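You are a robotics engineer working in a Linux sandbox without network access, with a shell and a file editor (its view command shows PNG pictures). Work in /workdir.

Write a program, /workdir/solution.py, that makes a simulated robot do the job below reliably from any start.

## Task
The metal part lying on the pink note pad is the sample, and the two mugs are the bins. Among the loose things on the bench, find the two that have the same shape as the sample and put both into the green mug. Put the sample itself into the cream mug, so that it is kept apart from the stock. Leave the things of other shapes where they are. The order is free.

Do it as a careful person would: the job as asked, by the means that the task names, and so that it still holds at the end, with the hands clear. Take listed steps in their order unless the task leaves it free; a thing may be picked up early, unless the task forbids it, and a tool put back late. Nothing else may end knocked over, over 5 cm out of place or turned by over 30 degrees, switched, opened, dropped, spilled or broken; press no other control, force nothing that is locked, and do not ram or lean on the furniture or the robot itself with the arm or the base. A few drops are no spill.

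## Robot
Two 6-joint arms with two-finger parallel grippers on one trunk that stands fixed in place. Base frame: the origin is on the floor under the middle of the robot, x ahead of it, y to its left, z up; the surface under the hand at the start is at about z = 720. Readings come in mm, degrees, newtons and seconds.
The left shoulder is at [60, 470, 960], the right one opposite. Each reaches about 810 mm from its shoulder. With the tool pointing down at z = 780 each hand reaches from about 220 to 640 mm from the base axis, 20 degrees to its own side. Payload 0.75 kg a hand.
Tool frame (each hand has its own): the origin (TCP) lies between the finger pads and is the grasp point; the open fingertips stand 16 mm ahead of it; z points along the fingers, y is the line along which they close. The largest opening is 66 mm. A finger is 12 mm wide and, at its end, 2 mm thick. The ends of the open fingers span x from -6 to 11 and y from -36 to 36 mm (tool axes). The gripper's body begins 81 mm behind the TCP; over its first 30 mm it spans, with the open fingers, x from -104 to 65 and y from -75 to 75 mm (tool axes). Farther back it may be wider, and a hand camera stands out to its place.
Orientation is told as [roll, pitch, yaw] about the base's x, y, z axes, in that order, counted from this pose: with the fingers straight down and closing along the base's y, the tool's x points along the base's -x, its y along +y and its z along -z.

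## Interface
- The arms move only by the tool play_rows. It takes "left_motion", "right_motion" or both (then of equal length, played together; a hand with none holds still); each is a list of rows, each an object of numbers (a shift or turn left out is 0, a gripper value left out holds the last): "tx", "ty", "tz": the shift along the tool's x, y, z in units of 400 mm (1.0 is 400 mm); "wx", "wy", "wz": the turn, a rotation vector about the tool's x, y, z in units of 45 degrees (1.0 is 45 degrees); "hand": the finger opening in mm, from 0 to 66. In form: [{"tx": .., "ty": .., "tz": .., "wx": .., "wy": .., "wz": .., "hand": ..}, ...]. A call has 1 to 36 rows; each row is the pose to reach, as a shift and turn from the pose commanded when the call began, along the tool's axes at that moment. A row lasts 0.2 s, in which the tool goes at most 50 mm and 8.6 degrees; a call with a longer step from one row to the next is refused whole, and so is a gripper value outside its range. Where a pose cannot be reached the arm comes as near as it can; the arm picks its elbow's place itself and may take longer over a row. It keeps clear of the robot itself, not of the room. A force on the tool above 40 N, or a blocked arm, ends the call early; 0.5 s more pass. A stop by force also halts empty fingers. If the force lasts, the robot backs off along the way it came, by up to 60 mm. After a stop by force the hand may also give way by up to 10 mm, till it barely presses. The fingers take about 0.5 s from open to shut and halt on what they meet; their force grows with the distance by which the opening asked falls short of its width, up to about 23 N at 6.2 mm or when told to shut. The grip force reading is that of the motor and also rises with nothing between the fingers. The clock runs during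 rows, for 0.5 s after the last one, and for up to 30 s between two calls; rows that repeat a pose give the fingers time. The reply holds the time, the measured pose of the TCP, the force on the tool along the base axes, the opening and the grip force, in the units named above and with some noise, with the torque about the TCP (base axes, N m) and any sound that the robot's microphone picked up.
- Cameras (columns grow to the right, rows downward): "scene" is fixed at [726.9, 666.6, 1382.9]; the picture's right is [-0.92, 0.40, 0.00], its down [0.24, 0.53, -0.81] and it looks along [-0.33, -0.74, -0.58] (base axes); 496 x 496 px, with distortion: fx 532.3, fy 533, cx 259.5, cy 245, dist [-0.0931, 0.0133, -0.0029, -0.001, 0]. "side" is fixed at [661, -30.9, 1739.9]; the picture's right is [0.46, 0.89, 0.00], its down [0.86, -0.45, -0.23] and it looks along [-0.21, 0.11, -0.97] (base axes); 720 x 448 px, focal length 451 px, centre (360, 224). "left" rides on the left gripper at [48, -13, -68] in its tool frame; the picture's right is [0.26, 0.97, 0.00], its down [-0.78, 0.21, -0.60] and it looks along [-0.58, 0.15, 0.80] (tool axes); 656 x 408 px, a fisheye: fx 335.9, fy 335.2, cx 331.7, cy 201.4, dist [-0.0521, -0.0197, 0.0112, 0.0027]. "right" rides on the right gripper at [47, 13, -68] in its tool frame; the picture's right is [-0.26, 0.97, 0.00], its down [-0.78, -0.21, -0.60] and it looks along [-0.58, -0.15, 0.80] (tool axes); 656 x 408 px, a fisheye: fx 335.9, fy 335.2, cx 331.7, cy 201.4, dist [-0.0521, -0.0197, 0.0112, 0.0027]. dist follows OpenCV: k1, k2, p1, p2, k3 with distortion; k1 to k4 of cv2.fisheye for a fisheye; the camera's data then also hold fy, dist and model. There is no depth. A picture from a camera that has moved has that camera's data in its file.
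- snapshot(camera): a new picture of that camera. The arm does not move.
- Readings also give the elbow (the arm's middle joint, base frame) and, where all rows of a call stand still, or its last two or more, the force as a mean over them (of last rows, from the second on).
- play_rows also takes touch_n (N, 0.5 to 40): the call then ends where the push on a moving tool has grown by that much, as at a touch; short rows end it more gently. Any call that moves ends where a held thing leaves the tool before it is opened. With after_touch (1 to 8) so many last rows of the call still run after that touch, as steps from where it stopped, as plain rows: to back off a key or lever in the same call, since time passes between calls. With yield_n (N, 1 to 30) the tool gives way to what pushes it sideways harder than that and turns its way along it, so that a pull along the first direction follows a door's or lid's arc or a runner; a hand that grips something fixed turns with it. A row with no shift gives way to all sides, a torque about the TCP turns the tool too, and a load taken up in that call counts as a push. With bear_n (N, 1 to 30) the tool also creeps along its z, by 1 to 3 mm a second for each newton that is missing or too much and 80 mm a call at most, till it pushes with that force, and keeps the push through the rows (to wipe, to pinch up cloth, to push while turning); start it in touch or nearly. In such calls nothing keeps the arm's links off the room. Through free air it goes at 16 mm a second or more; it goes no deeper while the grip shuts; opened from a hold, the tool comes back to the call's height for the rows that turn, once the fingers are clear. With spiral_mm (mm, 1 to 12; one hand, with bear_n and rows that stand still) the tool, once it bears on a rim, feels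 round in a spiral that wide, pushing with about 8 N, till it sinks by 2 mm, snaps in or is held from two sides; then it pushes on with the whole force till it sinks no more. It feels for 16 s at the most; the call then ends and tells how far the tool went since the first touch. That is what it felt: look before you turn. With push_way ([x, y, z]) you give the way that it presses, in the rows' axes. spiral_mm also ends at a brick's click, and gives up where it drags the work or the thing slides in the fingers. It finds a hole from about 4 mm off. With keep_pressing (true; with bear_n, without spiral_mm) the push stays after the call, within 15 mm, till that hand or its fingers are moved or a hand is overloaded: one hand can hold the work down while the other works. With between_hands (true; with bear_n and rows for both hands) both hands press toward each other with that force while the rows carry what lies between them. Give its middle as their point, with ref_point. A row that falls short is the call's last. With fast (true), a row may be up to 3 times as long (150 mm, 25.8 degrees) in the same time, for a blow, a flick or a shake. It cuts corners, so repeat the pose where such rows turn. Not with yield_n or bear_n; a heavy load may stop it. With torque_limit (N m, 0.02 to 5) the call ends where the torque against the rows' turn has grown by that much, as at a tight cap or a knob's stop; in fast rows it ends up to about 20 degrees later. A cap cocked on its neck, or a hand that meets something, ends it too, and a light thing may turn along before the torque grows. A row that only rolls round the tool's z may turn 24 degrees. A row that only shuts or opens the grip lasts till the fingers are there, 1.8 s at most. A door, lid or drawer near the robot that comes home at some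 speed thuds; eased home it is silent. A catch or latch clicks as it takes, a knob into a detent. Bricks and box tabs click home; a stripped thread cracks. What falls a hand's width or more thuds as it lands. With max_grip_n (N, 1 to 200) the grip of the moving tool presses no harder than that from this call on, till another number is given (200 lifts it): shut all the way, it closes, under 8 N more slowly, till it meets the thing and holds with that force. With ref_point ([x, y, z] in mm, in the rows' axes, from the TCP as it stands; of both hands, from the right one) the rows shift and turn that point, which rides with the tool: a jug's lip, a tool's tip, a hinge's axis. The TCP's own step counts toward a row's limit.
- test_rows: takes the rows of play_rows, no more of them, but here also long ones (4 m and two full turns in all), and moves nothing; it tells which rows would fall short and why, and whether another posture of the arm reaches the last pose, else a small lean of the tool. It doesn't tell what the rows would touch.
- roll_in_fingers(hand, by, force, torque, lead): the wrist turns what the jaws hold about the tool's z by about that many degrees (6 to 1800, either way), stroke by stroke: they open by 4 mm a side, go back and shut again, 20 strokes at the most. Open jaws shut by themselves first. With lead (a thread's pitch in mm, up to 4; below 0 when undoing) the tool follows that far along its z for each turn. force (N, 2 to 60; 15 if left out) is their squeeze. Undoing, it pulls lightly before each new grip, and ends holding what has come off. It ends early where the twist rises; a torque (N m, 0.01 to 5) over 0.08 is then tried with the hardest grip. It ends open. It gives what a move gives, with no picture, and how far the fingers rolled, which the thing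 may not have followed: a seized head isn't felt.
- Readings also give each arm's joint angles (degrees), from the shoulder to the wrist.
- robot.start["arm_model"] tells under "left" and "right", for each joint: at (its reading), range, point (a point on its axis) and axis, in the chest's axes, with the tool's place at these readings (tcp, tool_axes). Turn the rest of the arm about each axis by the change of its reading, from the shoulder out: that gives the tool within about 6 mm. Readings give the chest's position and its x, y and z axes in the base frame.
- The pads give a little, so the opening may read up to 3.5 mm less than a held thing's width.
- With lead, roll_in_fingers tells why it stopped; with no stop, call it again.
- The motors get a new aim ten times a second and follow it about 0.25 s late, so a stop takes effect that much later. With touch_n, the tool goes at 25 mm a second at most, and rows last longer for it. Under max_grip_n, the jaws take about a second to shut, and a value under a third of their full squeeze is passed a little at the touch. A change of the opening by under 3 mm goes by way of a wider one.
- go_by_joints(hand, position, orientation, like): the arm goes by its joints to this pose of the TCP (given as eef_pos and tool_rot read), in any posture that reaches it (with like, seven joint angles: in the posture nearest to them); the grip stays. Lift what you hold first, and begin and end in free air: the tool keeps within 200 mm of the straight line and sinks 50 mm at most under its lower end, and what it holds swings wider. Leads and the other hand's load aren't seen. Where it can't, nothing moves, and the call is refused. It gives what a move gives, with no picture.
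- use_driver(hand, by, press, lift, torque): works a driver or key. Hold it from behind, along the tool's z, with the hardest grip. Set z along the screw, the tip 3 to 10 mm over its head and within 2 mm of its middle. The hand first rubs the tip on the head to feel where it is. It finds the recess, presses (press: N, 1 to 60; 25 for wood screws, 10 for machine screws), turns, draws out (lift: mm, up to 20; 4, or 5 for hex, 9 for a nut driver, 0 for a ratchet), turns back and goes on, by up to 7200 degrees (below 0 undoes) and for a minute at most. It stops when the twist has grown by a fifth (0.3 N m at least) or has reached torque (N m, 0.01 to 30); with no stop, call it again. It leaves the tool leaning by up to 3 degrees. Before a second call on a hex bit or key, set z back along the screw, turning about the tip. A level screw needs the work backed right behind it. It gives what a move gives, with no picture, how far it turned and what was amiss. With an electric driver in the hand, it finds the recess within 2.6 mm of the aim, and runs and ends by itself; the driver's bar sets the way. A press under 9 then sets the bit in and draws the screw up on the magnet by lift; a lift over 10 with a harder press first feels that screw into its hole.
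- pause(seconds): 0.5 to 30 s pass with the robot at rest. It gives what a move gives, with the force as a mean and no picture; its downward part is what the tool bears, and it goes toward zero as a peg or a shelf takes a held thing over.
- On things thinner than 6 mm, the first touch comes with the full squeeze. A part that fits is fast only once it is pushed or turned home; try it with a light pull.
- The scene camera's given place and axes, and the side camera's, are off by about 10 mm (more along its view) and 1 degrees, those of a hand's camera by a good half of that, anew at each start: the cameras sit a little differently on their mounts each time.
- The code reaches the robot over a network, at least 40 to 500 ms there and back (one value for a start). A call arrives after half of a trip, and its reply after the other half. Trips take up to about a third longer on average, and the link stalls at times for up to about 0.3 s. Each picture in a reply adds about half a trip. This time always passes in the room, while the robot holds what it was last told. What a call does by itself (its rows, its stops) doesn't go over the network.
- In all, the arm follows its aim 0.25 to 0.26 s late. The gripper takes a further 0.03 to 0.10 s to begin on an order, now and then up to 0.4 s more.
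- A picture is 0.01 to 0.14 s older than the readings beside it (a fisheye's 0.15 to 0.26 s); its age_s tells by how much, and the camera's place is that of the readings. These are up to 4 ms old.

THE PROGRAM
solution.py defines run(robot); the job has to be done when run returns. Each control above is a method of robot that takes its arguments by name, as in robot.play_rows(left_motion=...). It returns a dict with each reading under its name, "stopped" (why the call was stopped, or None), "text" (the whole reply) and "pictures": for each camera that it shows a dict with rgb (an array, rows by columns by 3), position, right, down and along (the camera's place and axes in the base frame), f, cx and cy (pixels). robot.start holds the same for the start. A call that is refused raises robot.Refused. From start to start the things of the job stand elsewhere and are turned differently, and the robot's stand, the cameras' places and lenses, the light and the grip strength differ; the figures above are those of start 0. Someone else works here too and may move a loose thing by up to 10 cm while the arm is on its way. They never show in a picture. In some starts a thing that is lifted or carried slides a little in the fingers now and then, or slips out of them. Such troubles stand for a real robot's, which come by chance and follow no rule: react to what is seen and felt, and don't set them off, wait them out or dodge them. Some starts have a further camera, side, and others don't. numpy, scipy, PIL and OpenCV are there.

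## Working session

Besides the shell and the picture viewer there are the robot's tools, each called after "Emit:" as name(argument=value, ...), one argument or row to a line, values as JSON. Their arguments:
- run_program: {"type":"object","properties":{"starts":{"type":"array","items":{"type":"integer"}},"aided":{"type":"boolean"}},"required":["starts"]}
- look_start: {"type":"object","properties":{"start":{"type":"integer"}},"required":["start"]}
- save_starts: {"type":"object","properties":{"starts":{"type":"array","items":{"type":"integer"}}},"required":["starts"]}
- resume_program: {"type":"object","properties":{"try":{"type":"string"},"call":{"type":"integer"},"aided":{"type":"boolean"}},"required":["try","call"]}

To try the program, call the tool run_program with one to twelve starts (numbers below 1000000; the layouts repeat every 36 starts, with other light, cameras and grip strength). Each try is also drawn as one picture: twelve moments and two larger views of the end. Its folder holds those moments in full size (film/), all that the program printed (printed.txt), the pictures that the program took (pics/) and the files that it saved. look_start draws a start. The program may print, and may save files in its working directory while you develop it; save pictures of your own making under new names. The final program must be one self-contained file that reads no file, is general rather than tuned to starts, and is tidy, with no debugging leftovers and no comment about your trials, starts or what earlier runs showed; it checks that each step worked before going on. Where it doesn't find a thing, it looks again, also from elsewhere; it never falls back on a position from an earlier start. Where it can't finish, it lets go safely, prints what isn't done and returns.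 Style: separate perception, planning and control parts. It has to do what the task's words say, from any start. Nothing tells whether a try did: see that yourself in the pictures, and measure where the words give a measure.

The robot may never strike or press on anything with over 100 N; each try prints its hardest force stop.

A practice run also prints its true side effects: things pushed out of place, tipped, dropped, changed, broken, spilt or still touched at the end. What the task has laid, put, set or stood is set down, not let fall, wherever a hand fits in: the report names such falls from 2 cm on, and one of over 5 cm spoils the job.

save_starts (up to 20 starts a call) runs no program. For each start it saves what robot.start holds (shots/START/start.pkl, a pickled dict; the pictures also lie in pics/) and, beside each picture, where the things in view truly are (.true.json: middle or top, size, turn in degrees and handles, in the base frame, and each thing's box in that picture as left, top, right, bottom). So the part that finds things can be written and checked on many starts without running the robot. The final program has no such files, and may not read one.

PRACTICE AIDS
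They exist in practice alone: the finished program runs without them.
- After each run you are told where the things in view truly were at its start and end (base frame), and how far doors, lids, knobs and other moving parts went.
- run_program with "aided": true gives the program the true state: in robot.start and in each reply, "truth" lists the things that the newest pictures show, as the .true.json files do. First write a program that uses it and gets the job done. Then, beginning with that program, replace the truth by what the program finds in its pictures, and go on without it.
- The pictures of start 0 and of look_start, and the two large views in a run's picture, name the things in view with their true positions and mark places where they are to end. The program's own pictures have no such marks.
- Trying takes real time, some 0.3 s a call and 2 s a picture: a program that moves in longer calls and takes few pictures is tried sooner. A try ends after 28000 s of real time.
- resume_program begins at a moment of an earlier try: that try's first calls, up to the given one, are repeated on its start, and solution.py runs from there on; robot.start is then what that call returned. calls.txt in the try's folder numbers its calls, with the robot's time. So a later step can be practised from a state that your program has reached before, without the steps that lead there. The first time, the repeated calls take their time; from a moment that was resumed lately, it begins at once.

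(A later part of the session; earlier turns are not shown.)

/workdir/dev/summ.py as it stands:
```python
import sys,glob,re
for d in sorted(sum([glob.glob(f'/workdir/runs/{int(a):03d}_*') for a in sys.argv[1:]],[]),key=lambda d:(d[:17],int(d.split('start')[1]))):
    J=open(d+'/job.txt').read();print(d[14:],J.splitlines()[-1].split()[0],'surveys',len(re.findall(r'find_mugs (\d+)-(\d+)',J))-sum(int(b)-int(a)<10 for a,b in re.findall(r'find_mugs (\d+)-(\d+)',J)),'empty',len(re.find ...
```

Emit:
run_program(
  starts=[28,25,29,30,31,32],
  aided=true,
)

```text
start 28: the program ran to its end; ended at 351 s after 255 calls; force stops 0; side effects: none; picture: runs/017_start28/film.png
truly, at the start (base frame, mm): teaspoon middle [424.0, 245.0, 727.0], turned -39.0 degrees; mug middle [489.0, 122.0, 767.0], turned -7.0 degrees; teaspoon middle [244.0, 38.0, 727.0], turned -107.0 degrees; teaspoon middle [395.0, -170.0, 736.0], turned -90.0 degrees; mug middle [430.0, 20.0, 767.0], turned 179.0 degrees; sticky notes middle [395.0, -170.0, 725.0], turned -90.0 degrees; usb stick middle [245.0, -120.0, 724.0], turned -90.0 degrees; room key middle [315.0, 70.0, 721.0], turned -90.0 degrees; marker pen middle [300.0, 340.0, 729.0], turned -10.0 degrees; pencil middle [260.0, 150.0, 724.0], turned -5.0 degrees; front left coiled white cable wide plug middle [606.0, 239.0, 735.0], turned 36.0 degrees; front left coiled white cable small plug middle [630.0, 261.0, 734.0], turned 56.0 degrees; front left coiled white cable middle [626.0, 238.0, 727.0]; coiled ivory cable small plug middle [618.0, 154.0, 732.0], turned -163.0 degrees; coiled ivory cable middle [637.0, 176.0, 727.0]; back left coiled white cable small plug middle [666.0, 258.0, 737.0], turned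 152.0 degrees
truly, at the end (base frame, mm): teaspoon middle [490.0, 129.0, 790.0], turned -166.0 degrees; mug middle [489.0, 122.0, 767.0], turned -7.0 degrees; teaspoon middle [495.0, 122.0, 792.0], turned 177.0 degrees; teaspoon middle [448.0, 40.0, 790.0], turned -92.0 degrees; mug middle [430.0, 20.0, 767.0], turned 179.0 degrees; marker pen middle [300.0, 340.0, 729.0], turned -10.0 degrees
truly, parts that move: right lamp switch turns from -7 (shut) to 7 (open) degrees: 7 at the start, 7 to 7 on the way, 7 at the end; left lamp switch turns from -7 (shut) to 7 (open) degrees: -7 at the start, -7 to -7 on the way, -7 at the end
168 the left fingers stand 0.0 mm apart, which is no spoon's handle.
203 the left fingers stand 1.6 mm apart, which is no spoon's handle.

start 25: the program ran to its end; ended at 300 s after 203 calls; force stops 0; side effects: none; picture: runs/017_start25/film.png
truly, at the start (base frame, mm): teaspoon middle [328.0, 258.0, 727.0], turned 6.0 degrees; mug middle [499.0, 160.0, 767.0], turned 129.0 degrees; teaspoon middle [303.0, -17.0, 727.0], turned -157.0 degrees; teaspoon middle [395.0, -170.0, 736.0], turned -90.0 degrees; mug middle [551.0, -23.0, 767.0], turned -102.0 degrees; sticky notes middle [395.0, -170.0, 725.0], turned -90.0 degrees; usb stick middle [245.0, -120.0, 724.0], turned -90.0 degrees; pencil middle [260.0, 150.0, 724.0], turned -5.0 degrees; room key middle [315.0, 70.0, 721.0], turned -90.0 degrees; marker pen middle [300.0, 340.0, 729.0], turned -10.0 degrees; front left coiled white cable wide plug middle [606.0, 239.0, 735.0], turned 36.0 degrees; coiled ivory cable small plug middle [618.0, 154.0, 732.0], turned -163.0 degrees; front left coiled white cable middle [626.0, 238.0, 727.0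]; coiled ivory cable middle [637.0, 176.0, 727.0]; front left coiled white cable small plug middle [630.0, 261.0, 734.0], turned 56.0 degrees; coiled ivory cable wide plug middle [658.0, 171.0, 735.0], turned -150.0 degrees
truly, at the end (base frame, mm): teaspoon middle [505.0, 123.0, 792.0], turned 79.0 degrees; mug middle [499.0, 160.0, 767.0], turned 130.0 degrees; teaspoon middle [531.0, 140.0, 791.0], turned 135.0 degrees; teaspoon middle [563.0, 16.0, 791.0], turned -117.0 degrees; mug middle [551.0, -23.0, 767.0], turned -102.0 degrees; marker pen middle [300.0, 340.0, 729.0], turned -10.0 degrees; right white pillow middle [630.0, -606.0, 794.0]
truly, parts that move: right lamp switch turns from -7 (shut) to 7 (open) degrees: 7 at the start, 7 to 7 on the way, 7 at the end; left lamp switch turns from -7 (shut) to 7 (open) degrees: -7 at the start, -7 to -7 on the way, -7 at the end

start 29: the program ran to its end; ended at 300 s after 201 calls; force stops 0; side effects: none; picture: runs/017_start29/film.png
truly, at the start (base frame, mm): teaspoon middle [288.0, 141.0, 727.0], turned -163.0 degrees; mug middle [560.0, 120.0, 767.0], turned -26.0 degrees; teaspoon middle [339.0, -106.0, 727.0], turned -108.0 degrees; teaspoon middle [495.0, -270.0, 736.0], turned -90.0 degrees; mug middle [700.0, -164.0, 767.0], turned 116.0 degrees; pencil middle [360.0, 50.0, 724.0], turned -5.0 degrees; marker pen middle [400.0, 240.0, 729.0], turned -10.0 degrees; room key middle [415.0, -30.0, 721.0], turned -90.0 degrees; usb stick middle [345.0, -220.0, 724.0], turned -90.0 degrees; sticky notes middle [495.0, -270.0, 725.0], turned -90.0 degrees
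truly, at the end (base frame, mm): teaspoon middle [557.0, 137.0, 788.0], turned -153.0 degrees; mug middle [560.0, 120.0, 767.0], turned -26.0 degrees; teaspoon middle [564.0, 134.0, 790.0], turned -164.0 degrees; teaspoon middle [719.0, -160.0, 792.0], turned -125.0 degrees; mug middle [700.0, -164.0, 767.0], turned 116.0 degrees; marker pen middle [400.0, 240.0, 729.0], turned -10.0 degrees; usb stick middle [345.0, -220.0, 724.0], turned -90.0 degrees; sticky notes middle [503.0, -268.0, 725.0], turned -92.0 degrees
truly, parts that move: left bench drawer slides from 0 (shut) to 360 (open) mm: 0 at the start, 0 to 0 on the way, 0 at the end; right bench drawer slides from 0 (shut) to 360 (open) mm: 0 at the start, 0 to 0 on the way, 0 at the end; right lamp switch turns from -7 (shut) to 7 (open) degrees: 7 at the start, 7 to 7 on the way, 7 at the end; left lamp switch turns from -7 (shut) to 7 (open) degrees: -7 at the start, -7 to -7 on the way, -7 at the end; fan speed dial turns from 0 (shut) to 240 (open) degrees: 0 at the start, 0 to 0 on the way, 0 at the end

start 30: the program ran to its end; ended at 306 s after 203 calls; force stops 0; side effects: none; picture: runs/017_start30/film.png
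truly, at the start (base frame, mm): teaspoon middle [322.0, 203.0, 727.0], turned 176.0 degrees; mug middle [525.0, 163.0, 767.0], turned -135.0 degrees; teaspoon middle [281.0, -41.0, 727.0], turned -148.0 degrees; teaspoon middle [445.0, -220.0, 736.0], turned -90.0 degrees; mug middle [581.0, -169.0, 767.0], turned 18.0 degrees; pencil middle [310.0, 100.0, 724.0], turned -5.0 degrees; room key middle [365.0, 20.0, 721.0], turned -90.0 degrees; marker pen middle [350.0, 290.0, 729.0], turned -10.0 degrees; usb stick middle [295.0, -170.0, 724.0], turned -90.0 degrees; sticky notes middle [445.0, -220.0, 725.0], turned -90.0 degrees; front left coiled white cable wide plug middle [656.0, 189.0, 735.0], turned 36.0 degrees; coiled ivory cable small plug middle [668.0, 104.0, 732.0], turned -163.0 degrees; front left coiled white cable middle [676.0, 188.0, 727.0]; coiled ivory cable middle [687.0, 126.0, 727.0]; front left coiled white cable small plug middle [680.0, 211.0, 734.0], turned 56.0 degrees
truly, at the end (base frame, mm): teaspoon middle [553.0, 189.0, 790.0], turned -147.0 degrees; mug middle [525.0, 163.0, 767.0], turned -135.0 degrees; teaspoon middle [543.0, 181.0, 786.0], turned -152.0 degrees; teaspoon middle [558.0, -156.0, 790.0], turned -70.0 degrees; mug middle [581.0, -169.0, 767.0], turned 18.0 degrees; marker pen middle [350.0, 290.0, 729.0], turned -10.0 degrees
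truly, parts that move: left bench drawer slides from 0 (shut) to 360 (open) mm: 0 at the start, 0 to 0 on the way, 0 at the end; right bench drawer slides from 0 (shut) to 360 (open) mm: 0 at the start, 0 to 0 on the way, 0 at the end

start 31: the program ran to its end; ended at 418 s after 259 calls; force stops 0; side effects: none; picture: runs/017_start31/film.png
truly, at the start (base frame, mm): teaspoon middle [333.0, 300.0, 727.0], turned 175.0 degrees; mug middle [545.0, 206.0, 767.0], turned 33.0 degrees; teaspoon middle [362.0, 36.0, 727.0], turned -11.0 degrees; teaspoon middle [445.0, -120.0, 736.0], turned -90.0 degrees; mug middle [597.0, -20.0, 767.0], turned -27.0 degrees; pencil middle [310.0, 200.0, 724.0], turned -5.0 degrees; room key middle [365.0, 120.0, 721.0], turned -90.0 degrees; usb stick middle [295.0, -70.0, 724.0], turned -90.0 degrees; marker pen middle [350.0, 390.0, 729.0], turned -10.0 degrees; sticky notes middle [445.0, -120.0, 725.0], turned -90.0 degrees; front left coiled white cable wide plug middle [656.0, 289.0, 735.0], turned 36.0 degrees; coiled ivory cable small plug middle [668.0, 204.0, 732.0], turned -163.0 degrees; front left coiled white cable middle [676.0, 288.0, 727.0]; coiled ivory cable middle [687.0, 226.0, 727.0]; front left coiled white cable small plug middle [680.0, 311.0, 734.0], turned 56.0 degrees
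truly, at the end (base frame, mm): teaspoon middle [552.0, 201.0, 792.0], turned -158.0 degrees; mug middle [545.0, 206.0, 767.0], turned 33.0 degrees; teaspoon middle [536.0, 173.0, 792.0], turned 134.0 degrees; teaspoon middle [590.0, 6.0, 790.0], turned -128.0 degrees; mug middle [597.0, -20.0, 767.0], turned -27.0 degrees; marker pen middle [350.0, 390.0, 729.0], turned -10.0 degrees; pencil middle [310.0, 200.0, 724.0], turned -5.0 degrees
truly, parts that move: right bench drawer slides from 0 (shut) to 360 (open) mm: 0 at the start, 0 to 0 on the way, 0 at the end; left bench drawer slides from 0 (shut) to 360 (open) mm: 0 at the start, 0 to 0 on the way, 0 at the end
131 the first matching spoon is no longer under the hand.
158 the left arm stopped: stopped in row 6 (left hand): the held thing left the tool

start 32: the program ran to its end; ended at 340 s after 221 calls; force stops 1, the hardest at 40 N; side effects: none; picture: runs/017_start32/film.png
truly, at the start (base frame, mm): teaspoon middle [448.0, 172.0, 727.0], turned 89.0 degrees; mug middle [536.0, 122.0, 767.0], turned 84.0 degrees; teaspoon middle [273.0, -32.0, 727.0], turned 100.0 degrees; teaspoon middle [445.0, -220.0, 736.0], turned -90.0 degrees; mug middle [607.0, -90.0, 767.0], turned 131.0 degrees; pencil middle [310.0, 100.0, 724.0], turned -5.0 degrees; usb stick middle [295.0, -170.0, 724.0], turned -90.0 degrees; room key middle [365.0, 20.0, 721.0], turned -90.0 degrees; sticky notes middle [445.0, -220.0, 725.0], turned -90.0 degrees; marker pen middle [350.0, 290.0, 729.0], turned -10.0 degrees
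truly, at the end (base frame, mm): teaspoon middle [535.0, 96.0, 786.0], turned 115.0 degrees; mug middle [536.0, 122.0, 767.0], turned 84.0 degrees; teaspoon middle [542.0, 86.0, 790.0], turned 120.0 degrees; teaspoon middle [623.0, -82.0, 790.0], turned -111.0 degrees; mug middle [607.0, -90.0, 767.0], turned 131.0 degrees; marker pen middle [350.0, 290.0, 729.0], turned -10.0 degrees
truly, parts that move: left bench drawer slides from 0 (shut) to 360 (open) mm: 0 at the start, 0 to 0 on the way, 0 at the end; right bench drawer slides from 0 (shut) to 360 (open) mm: 0 at the start, 0 to 0 on the way, 0 at the end; right lamp switch turns from -7 (shut) to 7 (open) degrees: 7 at the start, 7 to 7 on the way, 7 at the end
121 the right arm stopped: stopped in row 2 (right hand): the force on the tool passed its limit at 40 N (the readings are from after
```

```bash
cd /workdir/dev; cat > j.sh <<'E'
#!/bin/bash
# j.sh run start from to
awk -v a=$3 -v b=$4 '$1>=a && $1<=b' /workdir/runs/$(printf %03d $1)_start$2/job.txt | sed "s/array//g; s/[][()',]//g; s/\. / /g; s/  */ /g; s/the first matching spoon/1st/; s/the second matching spoon/2nd/" | cut -c1-170
E
cat > s.sh <<'E'
#!/bin/bash
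awk -v a=$3 -v b=$4 '$1>=a && $1<=b && $2!="pause" && $2!="snapshot"' /workdir/runs/$(printf %03d $1)_start$2/spy.txt | sed "s/(the readings.*measured one//; s/[][(',]//g; s/  */ /g" | cut -c1-220
E
chmod +x j.sh s.sh; python summ.py 17; ./j.sh 17 28 104 215; ./j.sh 17 32 104 140; ./s.sh 17 32 115 124; ./s.sh 17 28 112 122
```

```text
017_start25 203 surveys 1 empty 0 mugmoved 0 stand [1, 1, 2] done 3
017_start28 255 surveys 1 empty 1 mugmoved 0 stand [1, 1, 1] done 3
017_start29 201 surveys 1 empty 0 mugmoved 0 stand [1, 1, 2] done 3
017_start30 203 surveys 1 empty 0 mugmoved 0 stand [1, 1, 1] done 3
017_start31 259 surveys 1 empty 0 mugmoved 0 stand [1, 1, 2] done 3
017_start32 221 surveys 1 empty 0 mugmoved 0 stand [1, 1, 1] done 3
104 find_mugs 24-26 cream 443 24 815 180 green 465 128 814 354
104 standing_spoons 24-26 447 39 785 y-80 p-53 OVER39 50 26 3 -5.
104 find_spoons 24-26 418 248 727 y-37 p-20.50
104 plan 1st 5.7 l d47 z1.1 t25 r-6 
111 find_spoons 27-28 239 39 725 y-106 p10.60
115 spoon_below 29-29 239 39 725 y-106 p1 58 0 40 -0 2.
119 land -0.3 0.1 -0.4 720.8 -8.6 14.4 11.3
124 bring_over 3.3 bend 1 tip -6 1 6 pitch 58
128 mug_has_moved 30-30 green False 1 1 -0 0.6
131 measure_hold 30-31 d48 z2.2 t24 r-2 d41 z3.1 t22 r10 0.47 61 48 27 43 49 1 -19 11
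132 bring_over 1.5 bend 1 tip -6 0 6 pitch 60
135 measure_hold 32-32 d41 z3.1 t22 r10 d45 z3.4 t22 r11 0.5 74 54 23 61 4 -8 0 8
135 mug_has_moved 32-32 green False 1 -0 0 0.57
137 release -6.4 11.0 5.4
151 find_mugs 33-35 cream 444 24 816 180 green 465 128 815 0
151 standing_spoons 33-35 484 129 788 y176 p-56 OVER61 52 40 -3 -1.
151 find_spoons 33-35 417 248 727 y-37 p-10.49
151 plan 2nd 4.2 l d47 z0.0 t5 r-0 F
157 find_spoons 36-37 417 248 726 y-38 p-00.36
163 spoon_below 38-38 418 249 727 y-38 p-0 63 33 0 0 6.
167 land -1.1 0.4 -1 719.0 -14.0 8.1 13.7
168 PRINT Setback: the left fingers stand 0.0 mm apart which is no spoons handle.
170 release 11.7 -8.2 -8.8
172 plan 2nd 4.2 l d47 z1.1 t5 r-6 
178 find_spoons 39-40 
185 find_spoons 41-42 332 232 727 y-36 p-10.58
185 plan 2nd 4.7 l d47 z1.1 t0 r6 
185 plan 2nd 4.7 l d47 z1.1 t0 r6 
192 find_spoons 43-44 331 233 725 y-34 p-00.53
198 spoon_below 45-45 330 234 725 y-35 p-1 63 0 39 -1 2.
202 land -0.1 0.1 -1.6 719.5 -7.2 7.5 16.6
203 PRINT Setback: the left fingers stand 1.6 mm apart which is no spoons handle.
204 release -0.2 7.1 12.0
206 plan 2nd 7.0 l d40 z0.0 t0 r-0 F
212 find_spoons 46-47 326 226 726 y-54 p-10.51
212 plan 2nd 6.4 l d47 z1.1 t0 r-6 
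104 find_mugs 24-26 cream 624 -99 816 129
104 standing_spoons 24-26 627 -80 791 y-109 p-6951 69 31 3 -5.
104 find_spoons 24-26 
104 plan 1st 11.8 r d40 z0.0 t25 r-0 
110 find_spoons 27-28 277 -28 727 y100 p00.64
116 spoon_below 29-29 277 -27 727 y100 p-0 78 0 33 1 5.
120 land 1.3 -0 1.3 721.3 -6.6 -14.6 13.1
121 PRINT Setback: the right arm stopped: stopped in row 2 right hand: the force on the tool passed its limit at 40 N the readings are from after the stop; the commanded 
122 release -0.1 0.6 -0.2
124 plan 1st 11.4 l d47 z0.0 t-5 r-0 
132 find_spoons 30-31 278 -29 726 y100 p-00.64
136 spoon_below 32-32 278 -28 726 y100 p-1 57 19 43 2 3.
140 land 0.7 0.1 -0.3 719.7 -7.6 15.6 9.6
117 play_rows right 176.7 279.2 -79.7 778.0 6.2 8.5 -9.1 21.7 t 448 172 727 89 0) m 536 122 767 84 0) t 273 -32 727 100 0) t 623 -82 790 -111 67) m 607 -90 767 131 0)
118 play_rows right 178.3 276.7 -67.3 743.1 -5.2 -8.8 7.7 21.7 t 448 172 727 89 0) m 536 122 767 84 0) t 273 -32 727 100 0) t 623 -82 790 -111 67) m 607 -90 767 131 0)
119 play_rows right 180.4 277.8 -65.9 734.0 -4.2 -15.5 18.6 22.8 t 448 172 727 89 0) m 536 122 767 84 0) t 273 -32 727 100 0) t 623 -82 790 -111 67) m 607 -90 767 131 0)
120 play_rows right 181.3 277.8 -66.0 734.0 -6.6 -14.6 13.1 22.8 t 448 172 727 89 0) m 536 122 767 84 0) t 273 -32 727 100 0) t 623 -82 790 -111 67) m 607 -90 767 131 0)
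121 play_rows right 182.5 stopped in row 2 right hand): the force on the tool passed its limit at 40 N 276.5 -64.3 734.0 -0.5 1.1 -2.5 8.0 t 448 172 727 89 0) m 536 122 767 84 0) t 273 -31 727 100 0) t 623 -82 790 -111 6
122 play_rows right 184.2 276.2 -65.1 734.3 -0.1 0.6 -0.2 22.0 t 448 172 727 89 0) m 536 122 767 84 0) t 273 -31 727 99 0) t 623 -82 790 -111 67) m 607 -90 767 131 0)
123 play_rows right 185.7 281.8 -75.5 787.2 6.7 11.3 -10.3 22.0 t 448 172 727 89 0) m 536 122 767 84 0) t 273 -31 727 99 0) t 623 -82 790 -111 67) m 607 -90 767 131 0)
124 play_rows right 187.6 281.0 -76.4 787.3 -3.5 -3.0 0.3 65.7 t 448 172 727 89 0) m 536 122 767 84 0) t 273 -31 727 99 0) t 623 -82 790 -111 67) m 607 -90 767 131 0)
112 play_rows left 151.0 224.9 5.9 882.4 -9.9 25.3 -1.7 34.0 t 424 245 727 -39 0) m 489 122 767 -7 0) t 244 38 727 -107 0) t 448 40 790 -92 66) m 430 20 767 179 0)
113 go_by_joints left 153.0 256.7 72.7 779.6 9.3 -13.6 -9.2 34.0 t 424 245 727 -39 0) m 489 122 767 -7 0) t 244 38 727 -107 0) t 448 40 790 -92 66) m 430 20 767 179 0)
116 play_rows left 155.2 257.0 73.3 779.6 7.8 -10.4 -8.4 22.0 t 424 245 727 -39 0) m 489 122 767 -7 0) t 244 38 727 -107 0) t 448 40 790 -92 66) m 430 20 767 179 0)
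117 play_rows left 156.8 251.7 65.0 744.5 -6.3 12.1 8.1 22.0 t 424 245 727 -39 0) m 489 122 767 -7 0) t 244 38 727 -107 0) t 448 40 790 -92 66) m 430 20 767 179 0)
118 play_rows left 158.8 250.7 64.8 734.4 -6.6 15.5 15.7 21.3 t 424 245 727 -39 0) m 489 122 767 -7 0) t 244 38 727 -107 0) t 448 40 790 -92 66) m 430 20 767 179 0)
119 play_rows left 159.6 250.8 64.7 734.4 -8.6 14.4 11.3 21.2 t 424 245 727 -39 0) m 489 122 767 -7 0) t 244 38 727 -107 0) t 448 40 790 -92 66) m 430 20 767 179 0)
120 play_rows left 161.2 251.1 63.9 733.7 -6.7 9.9 7.1 6.3 t 424 245 727 -39 0) m 489 122 767 -7 0) t 245 37 727 -107 0) t 448 40 790 -92 66) m 430 20 767 179 0)
121 play_rows left 162.9 249.4 63.7 786.5 2.6 -5.2 -11.1 6.3 t 424 245 727 -39 0) m 489 122 767 -7 0) t 243 39 779 -106 0) t 448 40 790 -92 66) m 430 20 767 179 0)
122 go_by_joints left 164.5 246.6 -6.8 787.8 -7.7 15.7 2.8 6.3 t 424 245 727 -39 0) m 489 122 767 -7 0) t 242 -30 780 -106 1) t 448 40 790 -92 66) m 430 20 767 179 0)
```

```bash
cd /workdir/dev; ./s.sh 17 28 199 205 | cut -c1-130; cat picks.py; python picks.py 15 16 17
```

```text
199 play_rows left 265.7 310.4 230.9 786.1 2.0 -3.8 -9.6 21.7 t 338 230 727 -36 13) m 489 122 767 -7 0) t 494 123 792 179 70) t 44
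200 play_rows left 267.3 311.7 233.0 749.1 1.4 -4.0 6.3 21.7 t 338 230 727 -36 13) m 489 122 767 -7 0) t 494 123 792 179 70) t 448
201 play_rows left 269.3 310.9 233.4 736.8 -7.5 7.5 16.2 21.6 t 338 230 727 -36 13) m 489 122 767 -7 0) t 494 123 792 179 70) t 44
202 play_rows left 270.0 310.9 233.3 736.8 -7.2 7.5 16.6 21.5 t 338 230 727 -36 13) m 489 122 767 -7 0) t 494 123 792 179 70) t 44
203 play_rows left 271.6 311.3 232.3 736.8 -2.4 2.2 10.1 1.6 t 336 226 730 -46 82) m 489 122 767 -7 0) t 494 123 792 179 70) t 448
204 play_rows left 273.0 314.2 236.2 736.9 -0.2 7.1 12.0 21.1 t 334 224 727 -55 13) m 489 122 767 -7 0) t 494 123 792 179 70) t 44
205 play_rows left 274.4 311.5 233.9 783.0 -1.4 3.3 -11.3 22.1 t 334 224 727 -55 13) m 489 122 767 -7 0) t 494 123 792 179 70) t 4
import sys,re,glob,numpy as np
def parse(l):
    A=[np.array(eval(x)) for x in re.findall(r'\[[-\d., ]+\]',l)];w=re.search(r'\] (-?[\d.]+)( |$)',l)
    return dict(pos=A[0] if A else None,f=A[1] if A else None,w=float(w.group(1)) if w else None,T=[eval(x) for x in re.findall(r"\('t'[^)]*\)",l)],left='left the tool' in l)
for d in sorted(sum([glob.glob(f'/workdir/runs/{int(a):03d}_*') for a in sys.argv[1:]],[])):
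    S=[None]+[parse(l.strip()) for l in open(d+'/spy.txt')];J=open(d+'/job.txt').read().splitlines();print(d[14:]);plan=''
    for k,l in enumerate(J):
        if ' plan ' in l: plan=l[l.index(' d')-1:] if ' d' in l else ''
        if ' land ' in l and 'spoon_below' in J[k-1]:
            n=int(l.split()[0]);p=S[n]['pos'];near=lambda m:min(S[m]['T'],key=lambda t:np.linalg.norm(np.array(t[1:4])-p)) if S[m]['T'] else None
            ws=[];m=n+1
            while m<len(S) and len(ws)<7:
                if S[m]['w'] is not None and S[m]['w']<60:
                    if S[m]['w']>15: break
                    ws.append(S[m]['w'])
                m+=1
            a,b,c=near(n),near(n+1),near(n+2)
            print('  %3d %-34s w0 %.1f'%(n,plan.replace('z0.0 ',''),S[n]['w']),'z',a and a[3],'tilt',a and (a[5],b[5],c[5]),'moved',a and np.array(b[1:5])-a[1:5],'F',S[n]['f'][2],S[n+1]['f'][2],ws)
015_start10
   98 r d47 t5 r-0                       w0 22.2 z 736 tilt (1, 2, 2) moved [1 0 0 0] F 6.1 6.0 [6.3, 6.3, 6.3, 6.1, 6.1, 6.1, 6.1]
  144 l d47 t10 r-0                      w0 23.1 z 727 tilt (0, 2, 2) moved [ 1 -1  0  0] F 13.9 9.8 [6.5, 6.3, 6.3, 6.3, 6.3, 6.3, 6.3]
  186 l d47 t5 r-0                       w0 22.1 z 727 tilt (0, 3, 3) moved [1 0 0 0] F 8.9 7.9 [6.3, 6.3, 6.3, 6.3, 6.3, 6.3, 6.3]
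015_start11
   98 r d47 t10 r-0                      w0 22.1 z 736 tilt (1, 8, 8) moved [-1  1  0  1] F 9.4 8.4 [6.5, 0.0]
  120 r d47 t15 r-0 F                    w0 22.4 z 732 tilt (6, 6, 6) moved [0 0 0 0] F 9.9 8.5 [7.1, 7.1, 7.1, 7.1, 7.1, 7.1, 7.1]
  168 l d40 t-5 r-0                      w0 21.8 z 727 tilt (0, 1, 1) moved [1 0 0 1] F 9.8 8.3 [6.8, 0.0]
  190 l d47 t0 r-0                       w0 21.8 z 727 tilt (0, 1, 1) moved [ 2 -1  0  0] F 8.2 7.2 [6.5, 6.5, 6.5, 6.5, 6.5, 6.5, 6.1]
  236 l d47 t5 r-0 F                     w0 22.8 z 727 tilt (0, 9, 9) moved [2 0 1 0] F 15.4 12.1 [6.5, 6.5, 6.5, 6.5, 6.5, 6.5, 6.5]
015_start12
   98 r d47 t10 r-0                      w0 22.5 z 736 tilt (1, 6, 6) moved [1 0 0 1] F 10.2 8.4 [6.4, 6.4, 6.4, 6.4, 6.4, 6.4, 6.2]
  148 l d47 t10 r-0                      w0 20.5 z 727 tilt (0, 0, 0) moved [0 0 0 0] F 12.4 8.4 [6.2, 6.2, 6.2, 6.2, 6.2, 6.2, 6.2]
  195 r d47 t15 r-0 F                    w0 21.4 z 727 tilt (0, 0, 0) moved [0 1 0 0] F 10.0 8.1 [6.5, 6.5, 8.3, 0.0]
  225 r d47 t10 r-0                      w0 21.1 z 728 tilt (176, 176, 176) moved [ 0  1  0 -1] F 11.8 8.6 [6.0, 6.0, 6.0, 6.0, 6.0, 6.0, 6.0]
015_start13
   99 r d47 t10 r-0                      w0 22.2 z 736 tilt (1, 5, 5) moved [ 0  0 -1  0] F 8.9 8.6 [6.6, 6.6, 6.6, 6.6, 6.6, 6.6, 6.6]
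  146 l d47 t5 r-0 F                     w0 21.1 z 727 tilt (0, 0, 5) moved [ 0 -2  0  0] F 10.9 7.7 [6.6, 6.6, 6.6, 6.6, 6.6, 6.6, 6.6]
  356 l d47 t0 r-0 F                     w0 21.4 z 727 tilt (0, 0, 0) moved [ 1 -1  0  1] F 11.2 9.1 [6.6, 6.6, 6.6, 6.6, 6.6, 6.6, 6.6]
015_start14
   99 r d47 t5 r-0                       w0 22.0 z 736 tilt (1, 1, 1) moved [1 1 0 0] F 6.8 6.9 [6.5, 6.5, 6.5, 6.2, 6.2, 6.2, 6.2]
  168 l d47 z1.1 t25 r-6 F               w0 22.2 z 727 tilt (18, 15, 15) moved [1 0 0 4] F 7.6 5.1 [6.2, 6.2, 6.2, 0.0]
  200 r d47 t5 r-0  via 400 -40 -40      w0 21.5 z 727 tilt (13, 10, 10) moved [ 0  0  0 -2] F 11.9 8.1 [6.0, 6.0, 6.0, 6.0, 6.0, 6.0]
  228 l d47 t20 r-0                      w0 22.2 z 727 tilt (13, 13, 13) moved [-1 -1  0  1] F 8.6 7.2 [5.8, 5.8, 5.8, 5.8, 5.8, 5.5, 5.5]
  277 l d47 t10 r-0                      w0 22.8 z 727 tilt (0, 1, 1) moved [ 3 -1  0  4] F 13.3 9.9 [6.2, 6.2, 6.2, 6.2, 6.2, 6.2, 6.2]
015_start17
   99 r d47 t10 r-0                      w0 21.9 z 736 tilt (1, 9, 15) moved [1 0 0 1] F 9.6 6.7 [6.1, 0.0]
  120 r d47 t15 r-0 F                    w0 21.8 z 732 tilt (15, 15, 15) moved [ 3  0  0 -3] F 10.6 7.1 [6.5, 6.5, 6.5, 0.0]
  143 r d40 t0 r-0                       w0 21.8 z 727 tilt (13, 5, 6) moved [ 1  0  0 -2] F 9.4 7.1 [6.3, 6.3, 6.3, 6.3, 6.3, 6.3, 6.3]
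  215 l d47 t10 r-0                      w0 21.9 z 727 tilt (5, 2, 2) moved [0 0 0 1] F 12.6 10.5 [6.1, 6.1, 6.1, 6.1, 0.0]
  250 l d40 t-5 r-0                      w0 20.7 z 727 tilt (18, 18, 18) moved [ 0 -1  0  2] F 19.5 12.1 [6.3, 6.3, 6.3, 6.1, 6.1, 6.1, 6.1]
  294 l d47 t20 r-0                      w0 21.9 z 727 tilt (0, 0, 0) moved [0 1 0 0] F 6.7 5.4 [6.1, 6.1, 6.1, 6.1, 6.1, 6.1, 6.1]
015_start20
   98 r d47 t10 r-0                      w0 22.1 z 736 tilt (1, 6, 6) moved [-1  1  0  0] F 9.1 6.2 [6.4, 6.4, 6.4, 7.0, 7.0, 7.0, 7.0]
  155 r d40 t15 r-0 F                    w0 22.7 z 728 tilt (176, 177, 177) moved [ 2  1  0 -1] F 10.3 8.5 [6.6, 6.6, 6.6, 6.2, 6.2, 6.2, 6.2]
  203 l d47 t-5 r-0                      w0 22.2 z 727 tilt (0, 0, 0) moved [ 1 -1  0  0] F 7.2 6.8 [6.2, 6.2, 6.2, 6.2, 6.2, 6.2, 6.2]
  249 l d47 t10 r-0                      w0 21.6 z 727 tilt (0, 3, 16) moved [ 1 -1  0 -1] F 12.6 8.3 [6.2, 6.2, 6.2, 6.2, 6.2, 6.2, 6.1]
  284 l d40 t5 r-0                       w0 21.4 z 727 tilt (0, 1, 1) moved [2 0 0 0] F 12.9 9.1 [6.7, 6.7, 6.6, 6.2, 6.2, 6.2, 6.2]
015_start21
   97 r d47 t5 r-0                       w0 22.0 z 735 tilt (1, 6, 6) moved [-1 -1  1  1] F 9.5 5.6 [6.0, 6.0, 6.0, 6.0, 6.0, 6.0, 6.0]
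  144 l d47 t20 r-0                      w0 22.7 z 727 tilt (0, 1, 0) moved [ 1 -1  0  0] F 11.2 5.3 [6.2, 6.2, 6.2, 6.2, 6.2, 6.2, 6.2]
  191 l d55 t-30 r-0  via 300 240 -160   w0 21.8 z 727 tilt (0, 1, 1) moved [ 0 -1  0 -1] F 15.9 15.2 [5.7, 5.7, 5.7, 5.7, 5.7, 5.7, 5.7]
  220 l d47 t5 r-0                       w0 21.7 z 727 tilt (0, 0, 0) moved [ 0 -1  0  0] F 14.6 14.3 [6.4, 6.3, 6.3, 6.3, 6.3, 6.3, 6.3]
016_start20
   73 r d47 t10 r-0                      w0 22.1 z 736 tilt (1, 5, 5) moved [-2 -1  0  2] F 8.9 7.8 [6.2, 6.2, 6.2, 6.1, 6.1, 6.1, 6.1]
  121 l d47 t-5 r-0                      w0 22.1 z 727 tilt (0, 0, 17) moved [1 0 0 0] F 5.4 4.7 [6.1, 6.2, 6.2, 5.8, 5.8, 5.8, 5.8]
  201 l d47 t15 r-0 F                    w0 22.2 z 727 tilt (13, 10, 10) moved [ 0 -1  0 -1] F 12.0 8.8 [6.2, 6.2, 0.0, 0.0]
  231 l d47 t20 r-0                      w0 22.2 z 727 tilt (0, 0, 0) moved [ 0 -2  0  1] F 8.2 6.6 [6.2, 0.0]
  250 l d40 t15 r-0                      w0 22.6 z 727 tilt (0, 0, 0) moved [ 0 -1  0  0] F 9.2 6.6 [6.6, 6.6, 6.6, 6.6, 6.6, 6.4, 6.4]
016_start22
  133 r d47 t10 r-0                      w0 22.1 z 736 tilt (1, 3, 3) moved [1 0 0 1] F 11.2 9.6 [6.5, 6.5, 6.5, 6.5, 6.5, 6.5, 6.5]
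  201 l d40 t15 r-0 F                    w0 22.1 z 727 tilt (13, 7, 7) moved [ 1  0  0 -1] F 7.5 9.6 [7.0, 7.0, 7.0, 7.0, 7.0, 7.0, 7.0]
  248 l d55 t-25 r-0 F via 340 220 -160  w0 22.1 z 727 tilt (0, 1, 1) moved [0 1 0 0] F 14.9 10.9 [6.0, 6.0, 6.0, 6.0, 6.0, 6.0, 6.0]
  276 l d47 t10 r-0                      w0 20.9 z 727 tilt (5, 3, 3) moved [0 1 0 0] F 14.3 11.9 [6.5, 6.2, 6.2, 6.2, 6.2, 6.2, 6.2]
016_start23
   74 r d47 t15 r-0                      w0 22.1 z 735 tilt (1, 2, 2) moved [-1  0  1 -1] F 8.4 6.7 [6.4, 6.4, 6.4, 6.4, 6.4, 6.4, 6.4]
  122 l d47 t5 r-0                       w0 22.7 z 727 tilt (0, 3, 3) moved [1 0 0 0] F 10.0 9.1 [6.4, 6.4, 6.4, 6.4, 6.1, 6.1, 6.1]
  170 l d47 t0 r-0                       w0 22.4 z 727 tilt (0, 1, 1) moved [1 1 0 0] F 15.4 14.1 [6.1, 6.1, 6.1, 6.1, 6.1, 6.1, 5.8]
016_start25
   73 r d47 t10 r-0                      w0 22.0 z 736 tilt (1, 7, 7) moved [1 1 0 1] F 8.5 8.2 [6.4, 6.4, 6.4, 6.4, 6.4, 6.4, 6.4]
  141 l d47 t10 r-0                      w0 22.4 z 727 tilt (0, 0, 7) moved [ 1 -1  0  0] F 8.6 6.2 [6.0, 6.0, 6.0, 6.0, 6.0, 6.0, 6.0]
  187 l d47 t10 r-0                      w0 21.6 z 727 tilt (0, 1, 1) moved [ 1 -1  0  0] F 7.8 6.6 [6.4, 6.4, 6.4, 6.0, 6.0, 6.0, 6.0]
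016_start26
   73 r d47 t10 r-0                      w0 22.2 z 736 tilt (1, 5, 5) moved [1 1 0 0] F 7.0 6.4 [6.4, 6.4, 6.4, 6.4, 6.4, 6.4, 6.4]
  121 l d47 t10 r-0                      w0 22.4 z 727 tilt (0, 4, 3) moved [ 0 -1  0 -1] F 8.8 7.1 [6.2, 6.2, 6.2, 6.0, 5.9, 5.9, 5.9]
  181 l d47 t0 r-0 F                     w0 21.8 z 727 tilt (0, 3, 3) moved [ 3  1  0 -1] F 15.3 12.7 [6.4, 6.4, 6.4, 6.4, 6.4, 6.4, 6.4]
016_start28
   73 r d47 t5 r-0                       w0 22.2 z 735 tilt (1, 6, 6) moved [0 0 1 0] F 7.7 6.6 [6.4, 6.4, 6.4, 6.4, 6.4, 6.4, 6.4]
  119 l d47 z1.1 t25 r-6                 w0 21.1 z 727 tilt (13, 13, 13) moved [0 0 0 0] F 12.5 7.4 [0.0, 7.8]
  237 l d47 t5 r-0 F                     w0 21.5 z 727 tilt (0, 2, 2) moved [3 2 0 0] F 14.0 9.9 [6.5, 6.5, 6.5, 6.5, 6.5, 6.5, 6.5]
017_start25
   73 r d47 t10 r-0                      w0 22.0 z 736 tilt (1, 8, 8) moved [0 0 0 1] F 9.7 8.4 [6.0, 6.4, 6.4, 6.4, 6.4, 6.4, 6.4]
  121 l d47 t-5 r-0                      w0 22.0 z 727 tilt (0, 0, 0) moved [ 0 -2  0  0] F 10.7 8.8 [6.0, 6.0, 6.0, 6.0, 6.0, 6.0, 6.0]
  168 l d47 t10 r-0                      w0 21.6 z 727 tilt (0, 1, 1) moved [0 0 0 0] F 8.9 9.3 [6.4, 6.4, 6.4, 6.0, 6.0, 6.0, 6.0]
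017_start28
   73 r d47 t10 r-0                      w0 22.1 z 736 tilt (1, 7, 7) moved [0 1 0 0] F 7.6 7.0 [6.2, 6.2, 6.2, 6.2, 6.2, 6.2, 6.2]
  119 l d47 z1.1 t25 r-6                 w0 21.2 z 727 tilt (0, 0, 0) moved [ 1 -1  0  0] F 11.3 7.1 [6.3, 6.3, 6.3, 6.3, 6.3, 6.3, 6.3]
  167 l d47 t5 r-0 F                     w0 21.9 z 727 tilt (13, 13, 13) moved [0 0 0 0] F 13.7 12.2 [0.0, 0.0]
  202 l d47 z1.1 t0 r6                   w0 21.5 z 727 tilt (13, 82, 13) moved [ -2  -4   3 -10] F 16.6 10.1 [1.6]
  223 l d47 z1.1 t0 r-6                  w0 21.7 z 727 tilt (13, 2, 3) moved [1 0 0 0] F 14.0 9.4 [6.2, 6.2, 6.2, 6.2, 6.2, 6.2, 6.2]
017_start29
   73 r d47 t10 r-0                      w0 22.4 z 736 tilt (1, 3, 3) moved [ 1 -1  0  0] F 9.4 7.1 [6.4, 6.4, 6.4, 6.4, 6.4, 6.4, 6.4]
  121 l d47 t25 r-0                      w0 21.8 z 727 tilt (0, 4, 4) moved [ 1 -1  0  0] F 6.9 7.3 [6.2, 6.2, 6.2, 6.2, 6.2, 6.2, 6.2]
  166 l d47 t10 r-0                      w0 20.6 z 727 tilt (0, 0, 0) moved [ 0 -1  0 -1] F 12.7 10.3 [6.2, 6.2, 6.2, 6.2, 6.2, 6.2, 6.2]
017_start30
   73 r d47 z1.1 t10 r6                  w0 22.1 z 736 tilt (1, 10, 9) moved [1 1 0 0] F 9.5 5.2 [6.2, 6.2, 6.2, 6.2, 6.2, 6.2, 6.2]
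  120 l d47 t10 r-0                      w0 21.6 z 727 tilt (0, 1, 1) moved [0 1 0 2] F 12.2 10.2 [6.2, 6.2, 6.2, 6.2, 6.2, 6.2, 6.2]
  165 l d47 t10 r-0                      w0 22.1 z 727 tilt (0, 1, 1) moved [0 0 0 0] F 7.6 7.3 [6.4, 6.4, 6.4, 6.4, 6.4, 6.4, 6.4]
017_start31
   74 r d47 t5 r-0                       w0 22.2 z 736 tilt (1, 6, 6) moved [ 0 -1  0 -1] F 6.5 6.6 [6.6, 6.6, 6.6, 6.6, 6.4, 6.4, 6.4]
  156 l d47 t10 r-0 F                    w0 21.8 z 727 tilt (13, 13, 18) moved [ 0 -3  0 -3] F 10.1 8.6 [6.2, 0.0, 0.0]
  178 l d40 t-5 r-0                      w0 21.6 z 727 tilt (18, 18, 18) moved [ 1 -1  0  1] F 9.5 8.3 [6.4, 6.4, 6.4, 6.4, 6.4, 6.4, 6.4]
  225 l d47 t10 r-0                      w0 21.8 z 727 tilt (0, 0, 4) moved [ 0 -1  0  0] F 7.2 7.1 [6.4, 6.2, 6.2, 6.2, 6.2, 6.2, 6.2]
017_start32
   74 r d47 t10 r-0                      w0 21.7 z 736 tilt (1, 1, 1) moved [-1  0  0  0] F 9.0 5.5 [6.5, 6.5, 6.5, 6.5, 6.5, 6.5, 6.5]
  120 r d40 t25 r-0                      w0 22.8 z 727 tilt (0, 0, 0) moved [0 1 0 0] F 13.1 -2.5 [8.0]
  140 l d47 t-5 r-0                      w0 21.7 z 727 tilt (0, 1, 1) moved [2 0 0 1] F 9.6 7.7 [6.5, 6.5, 6.5, 6.5, 6.5, 6.5, 6.5]
  185 l d47 z1.1 t-10 r-6                w0 23.2 z 727 tilt (0, 2, 2) moved [ 0 -1  0  0] F 13.4 7.7 [6.1, 6.1, 6.1, 6.1, 6.1, 6.1, 6.1]
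```

```bash
cd /workdir; ls; ls src dev runs; wc -l src/*.py; cat solution.py
```

```text
dev
pics
runs
shots
solution.py
src
start0
dev:
__pycache__
aided1.py
ba1.py
ba2.py
ba3.py
benches.pk
cal0.pkl
cal15.pkl
cal16.pkl
cam.py
cam2.py
cands.pkl
ed.py
err0.pkl
err15.pkl
err16.pkl
fing.py
fing2.py
fingcams.pkl
fric.py
harness.py
j.sh
kin.py
load.py
m1.png
m2.png
mont.py
moved.py
pairs0.pkl
pairs15.pkl
pairs16.pkl
picks.py
s.sh
set_10_1.pkl
set_10_2.pkl
set_10_34.pkl
set_10_4.pkl
set_10_6.pkl
set_10_9.pkl
set_9_0.pkl
show.py
sol_dev.py
spy.py
src_old
summ.py
t_body.py
t_cal.py
t_cand.py
t_crop.py
t_det.py
t_false.py
t_feat.py
t_fric.py
t_fuse.py
t_hold.py
t_hold2.py
t_hold3.py
t_hold4.py
t_hold5.py
t_map.py
t_moves.py
t_mug.py
t_near.py
t_one.py
t_opt.py
t_plan.py
t_plat.py
t_prof.py
t_reach.py
t_redo.py
t_ref.py
t_route.py
t_s3.py
t_set.py
t_sim.py
t_stand.py
t_stand2.py
t_surv.py
tr.py
truth.py
vis.py

runs:
003_start0
004_start0
004_start15
004_start16
005_start0
006_start1
006_start2
006_start3
006_start34
006_start4
006_start5
007_start0
008_start0
009_start0
010_start1
010_start2
010_start34
010_start4
010_start6
010_start9
011_start4
012_start9
013_start9
014_start18
014_start19
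014_start24
014_start27
014_start3
014_start5
014_start7
014_start8
015_start10
015_start11
015_start12
015_start13
015_start14
015_start17
015_start20
015_start21
016_start20
016_start22
016_start23
016_start25
016_start26
016_start28
017_start25
017_start28
017_start29
017_start30
017_start31
017_start32

src:
a_geometry.py
b_calib.py
c_things.py
d_plan.py
e_control.py
f_job.py
  213 src/a_geometry.py
  309 src/b_calib.py
  478 src/c_things.py
  385 src/d_plan.py
  134 src/e_control.py
  389 src/f_job.py
 1908 total
import sys; sys.path.insert(0,'/workdir/dev')
from harness import harness as run
```

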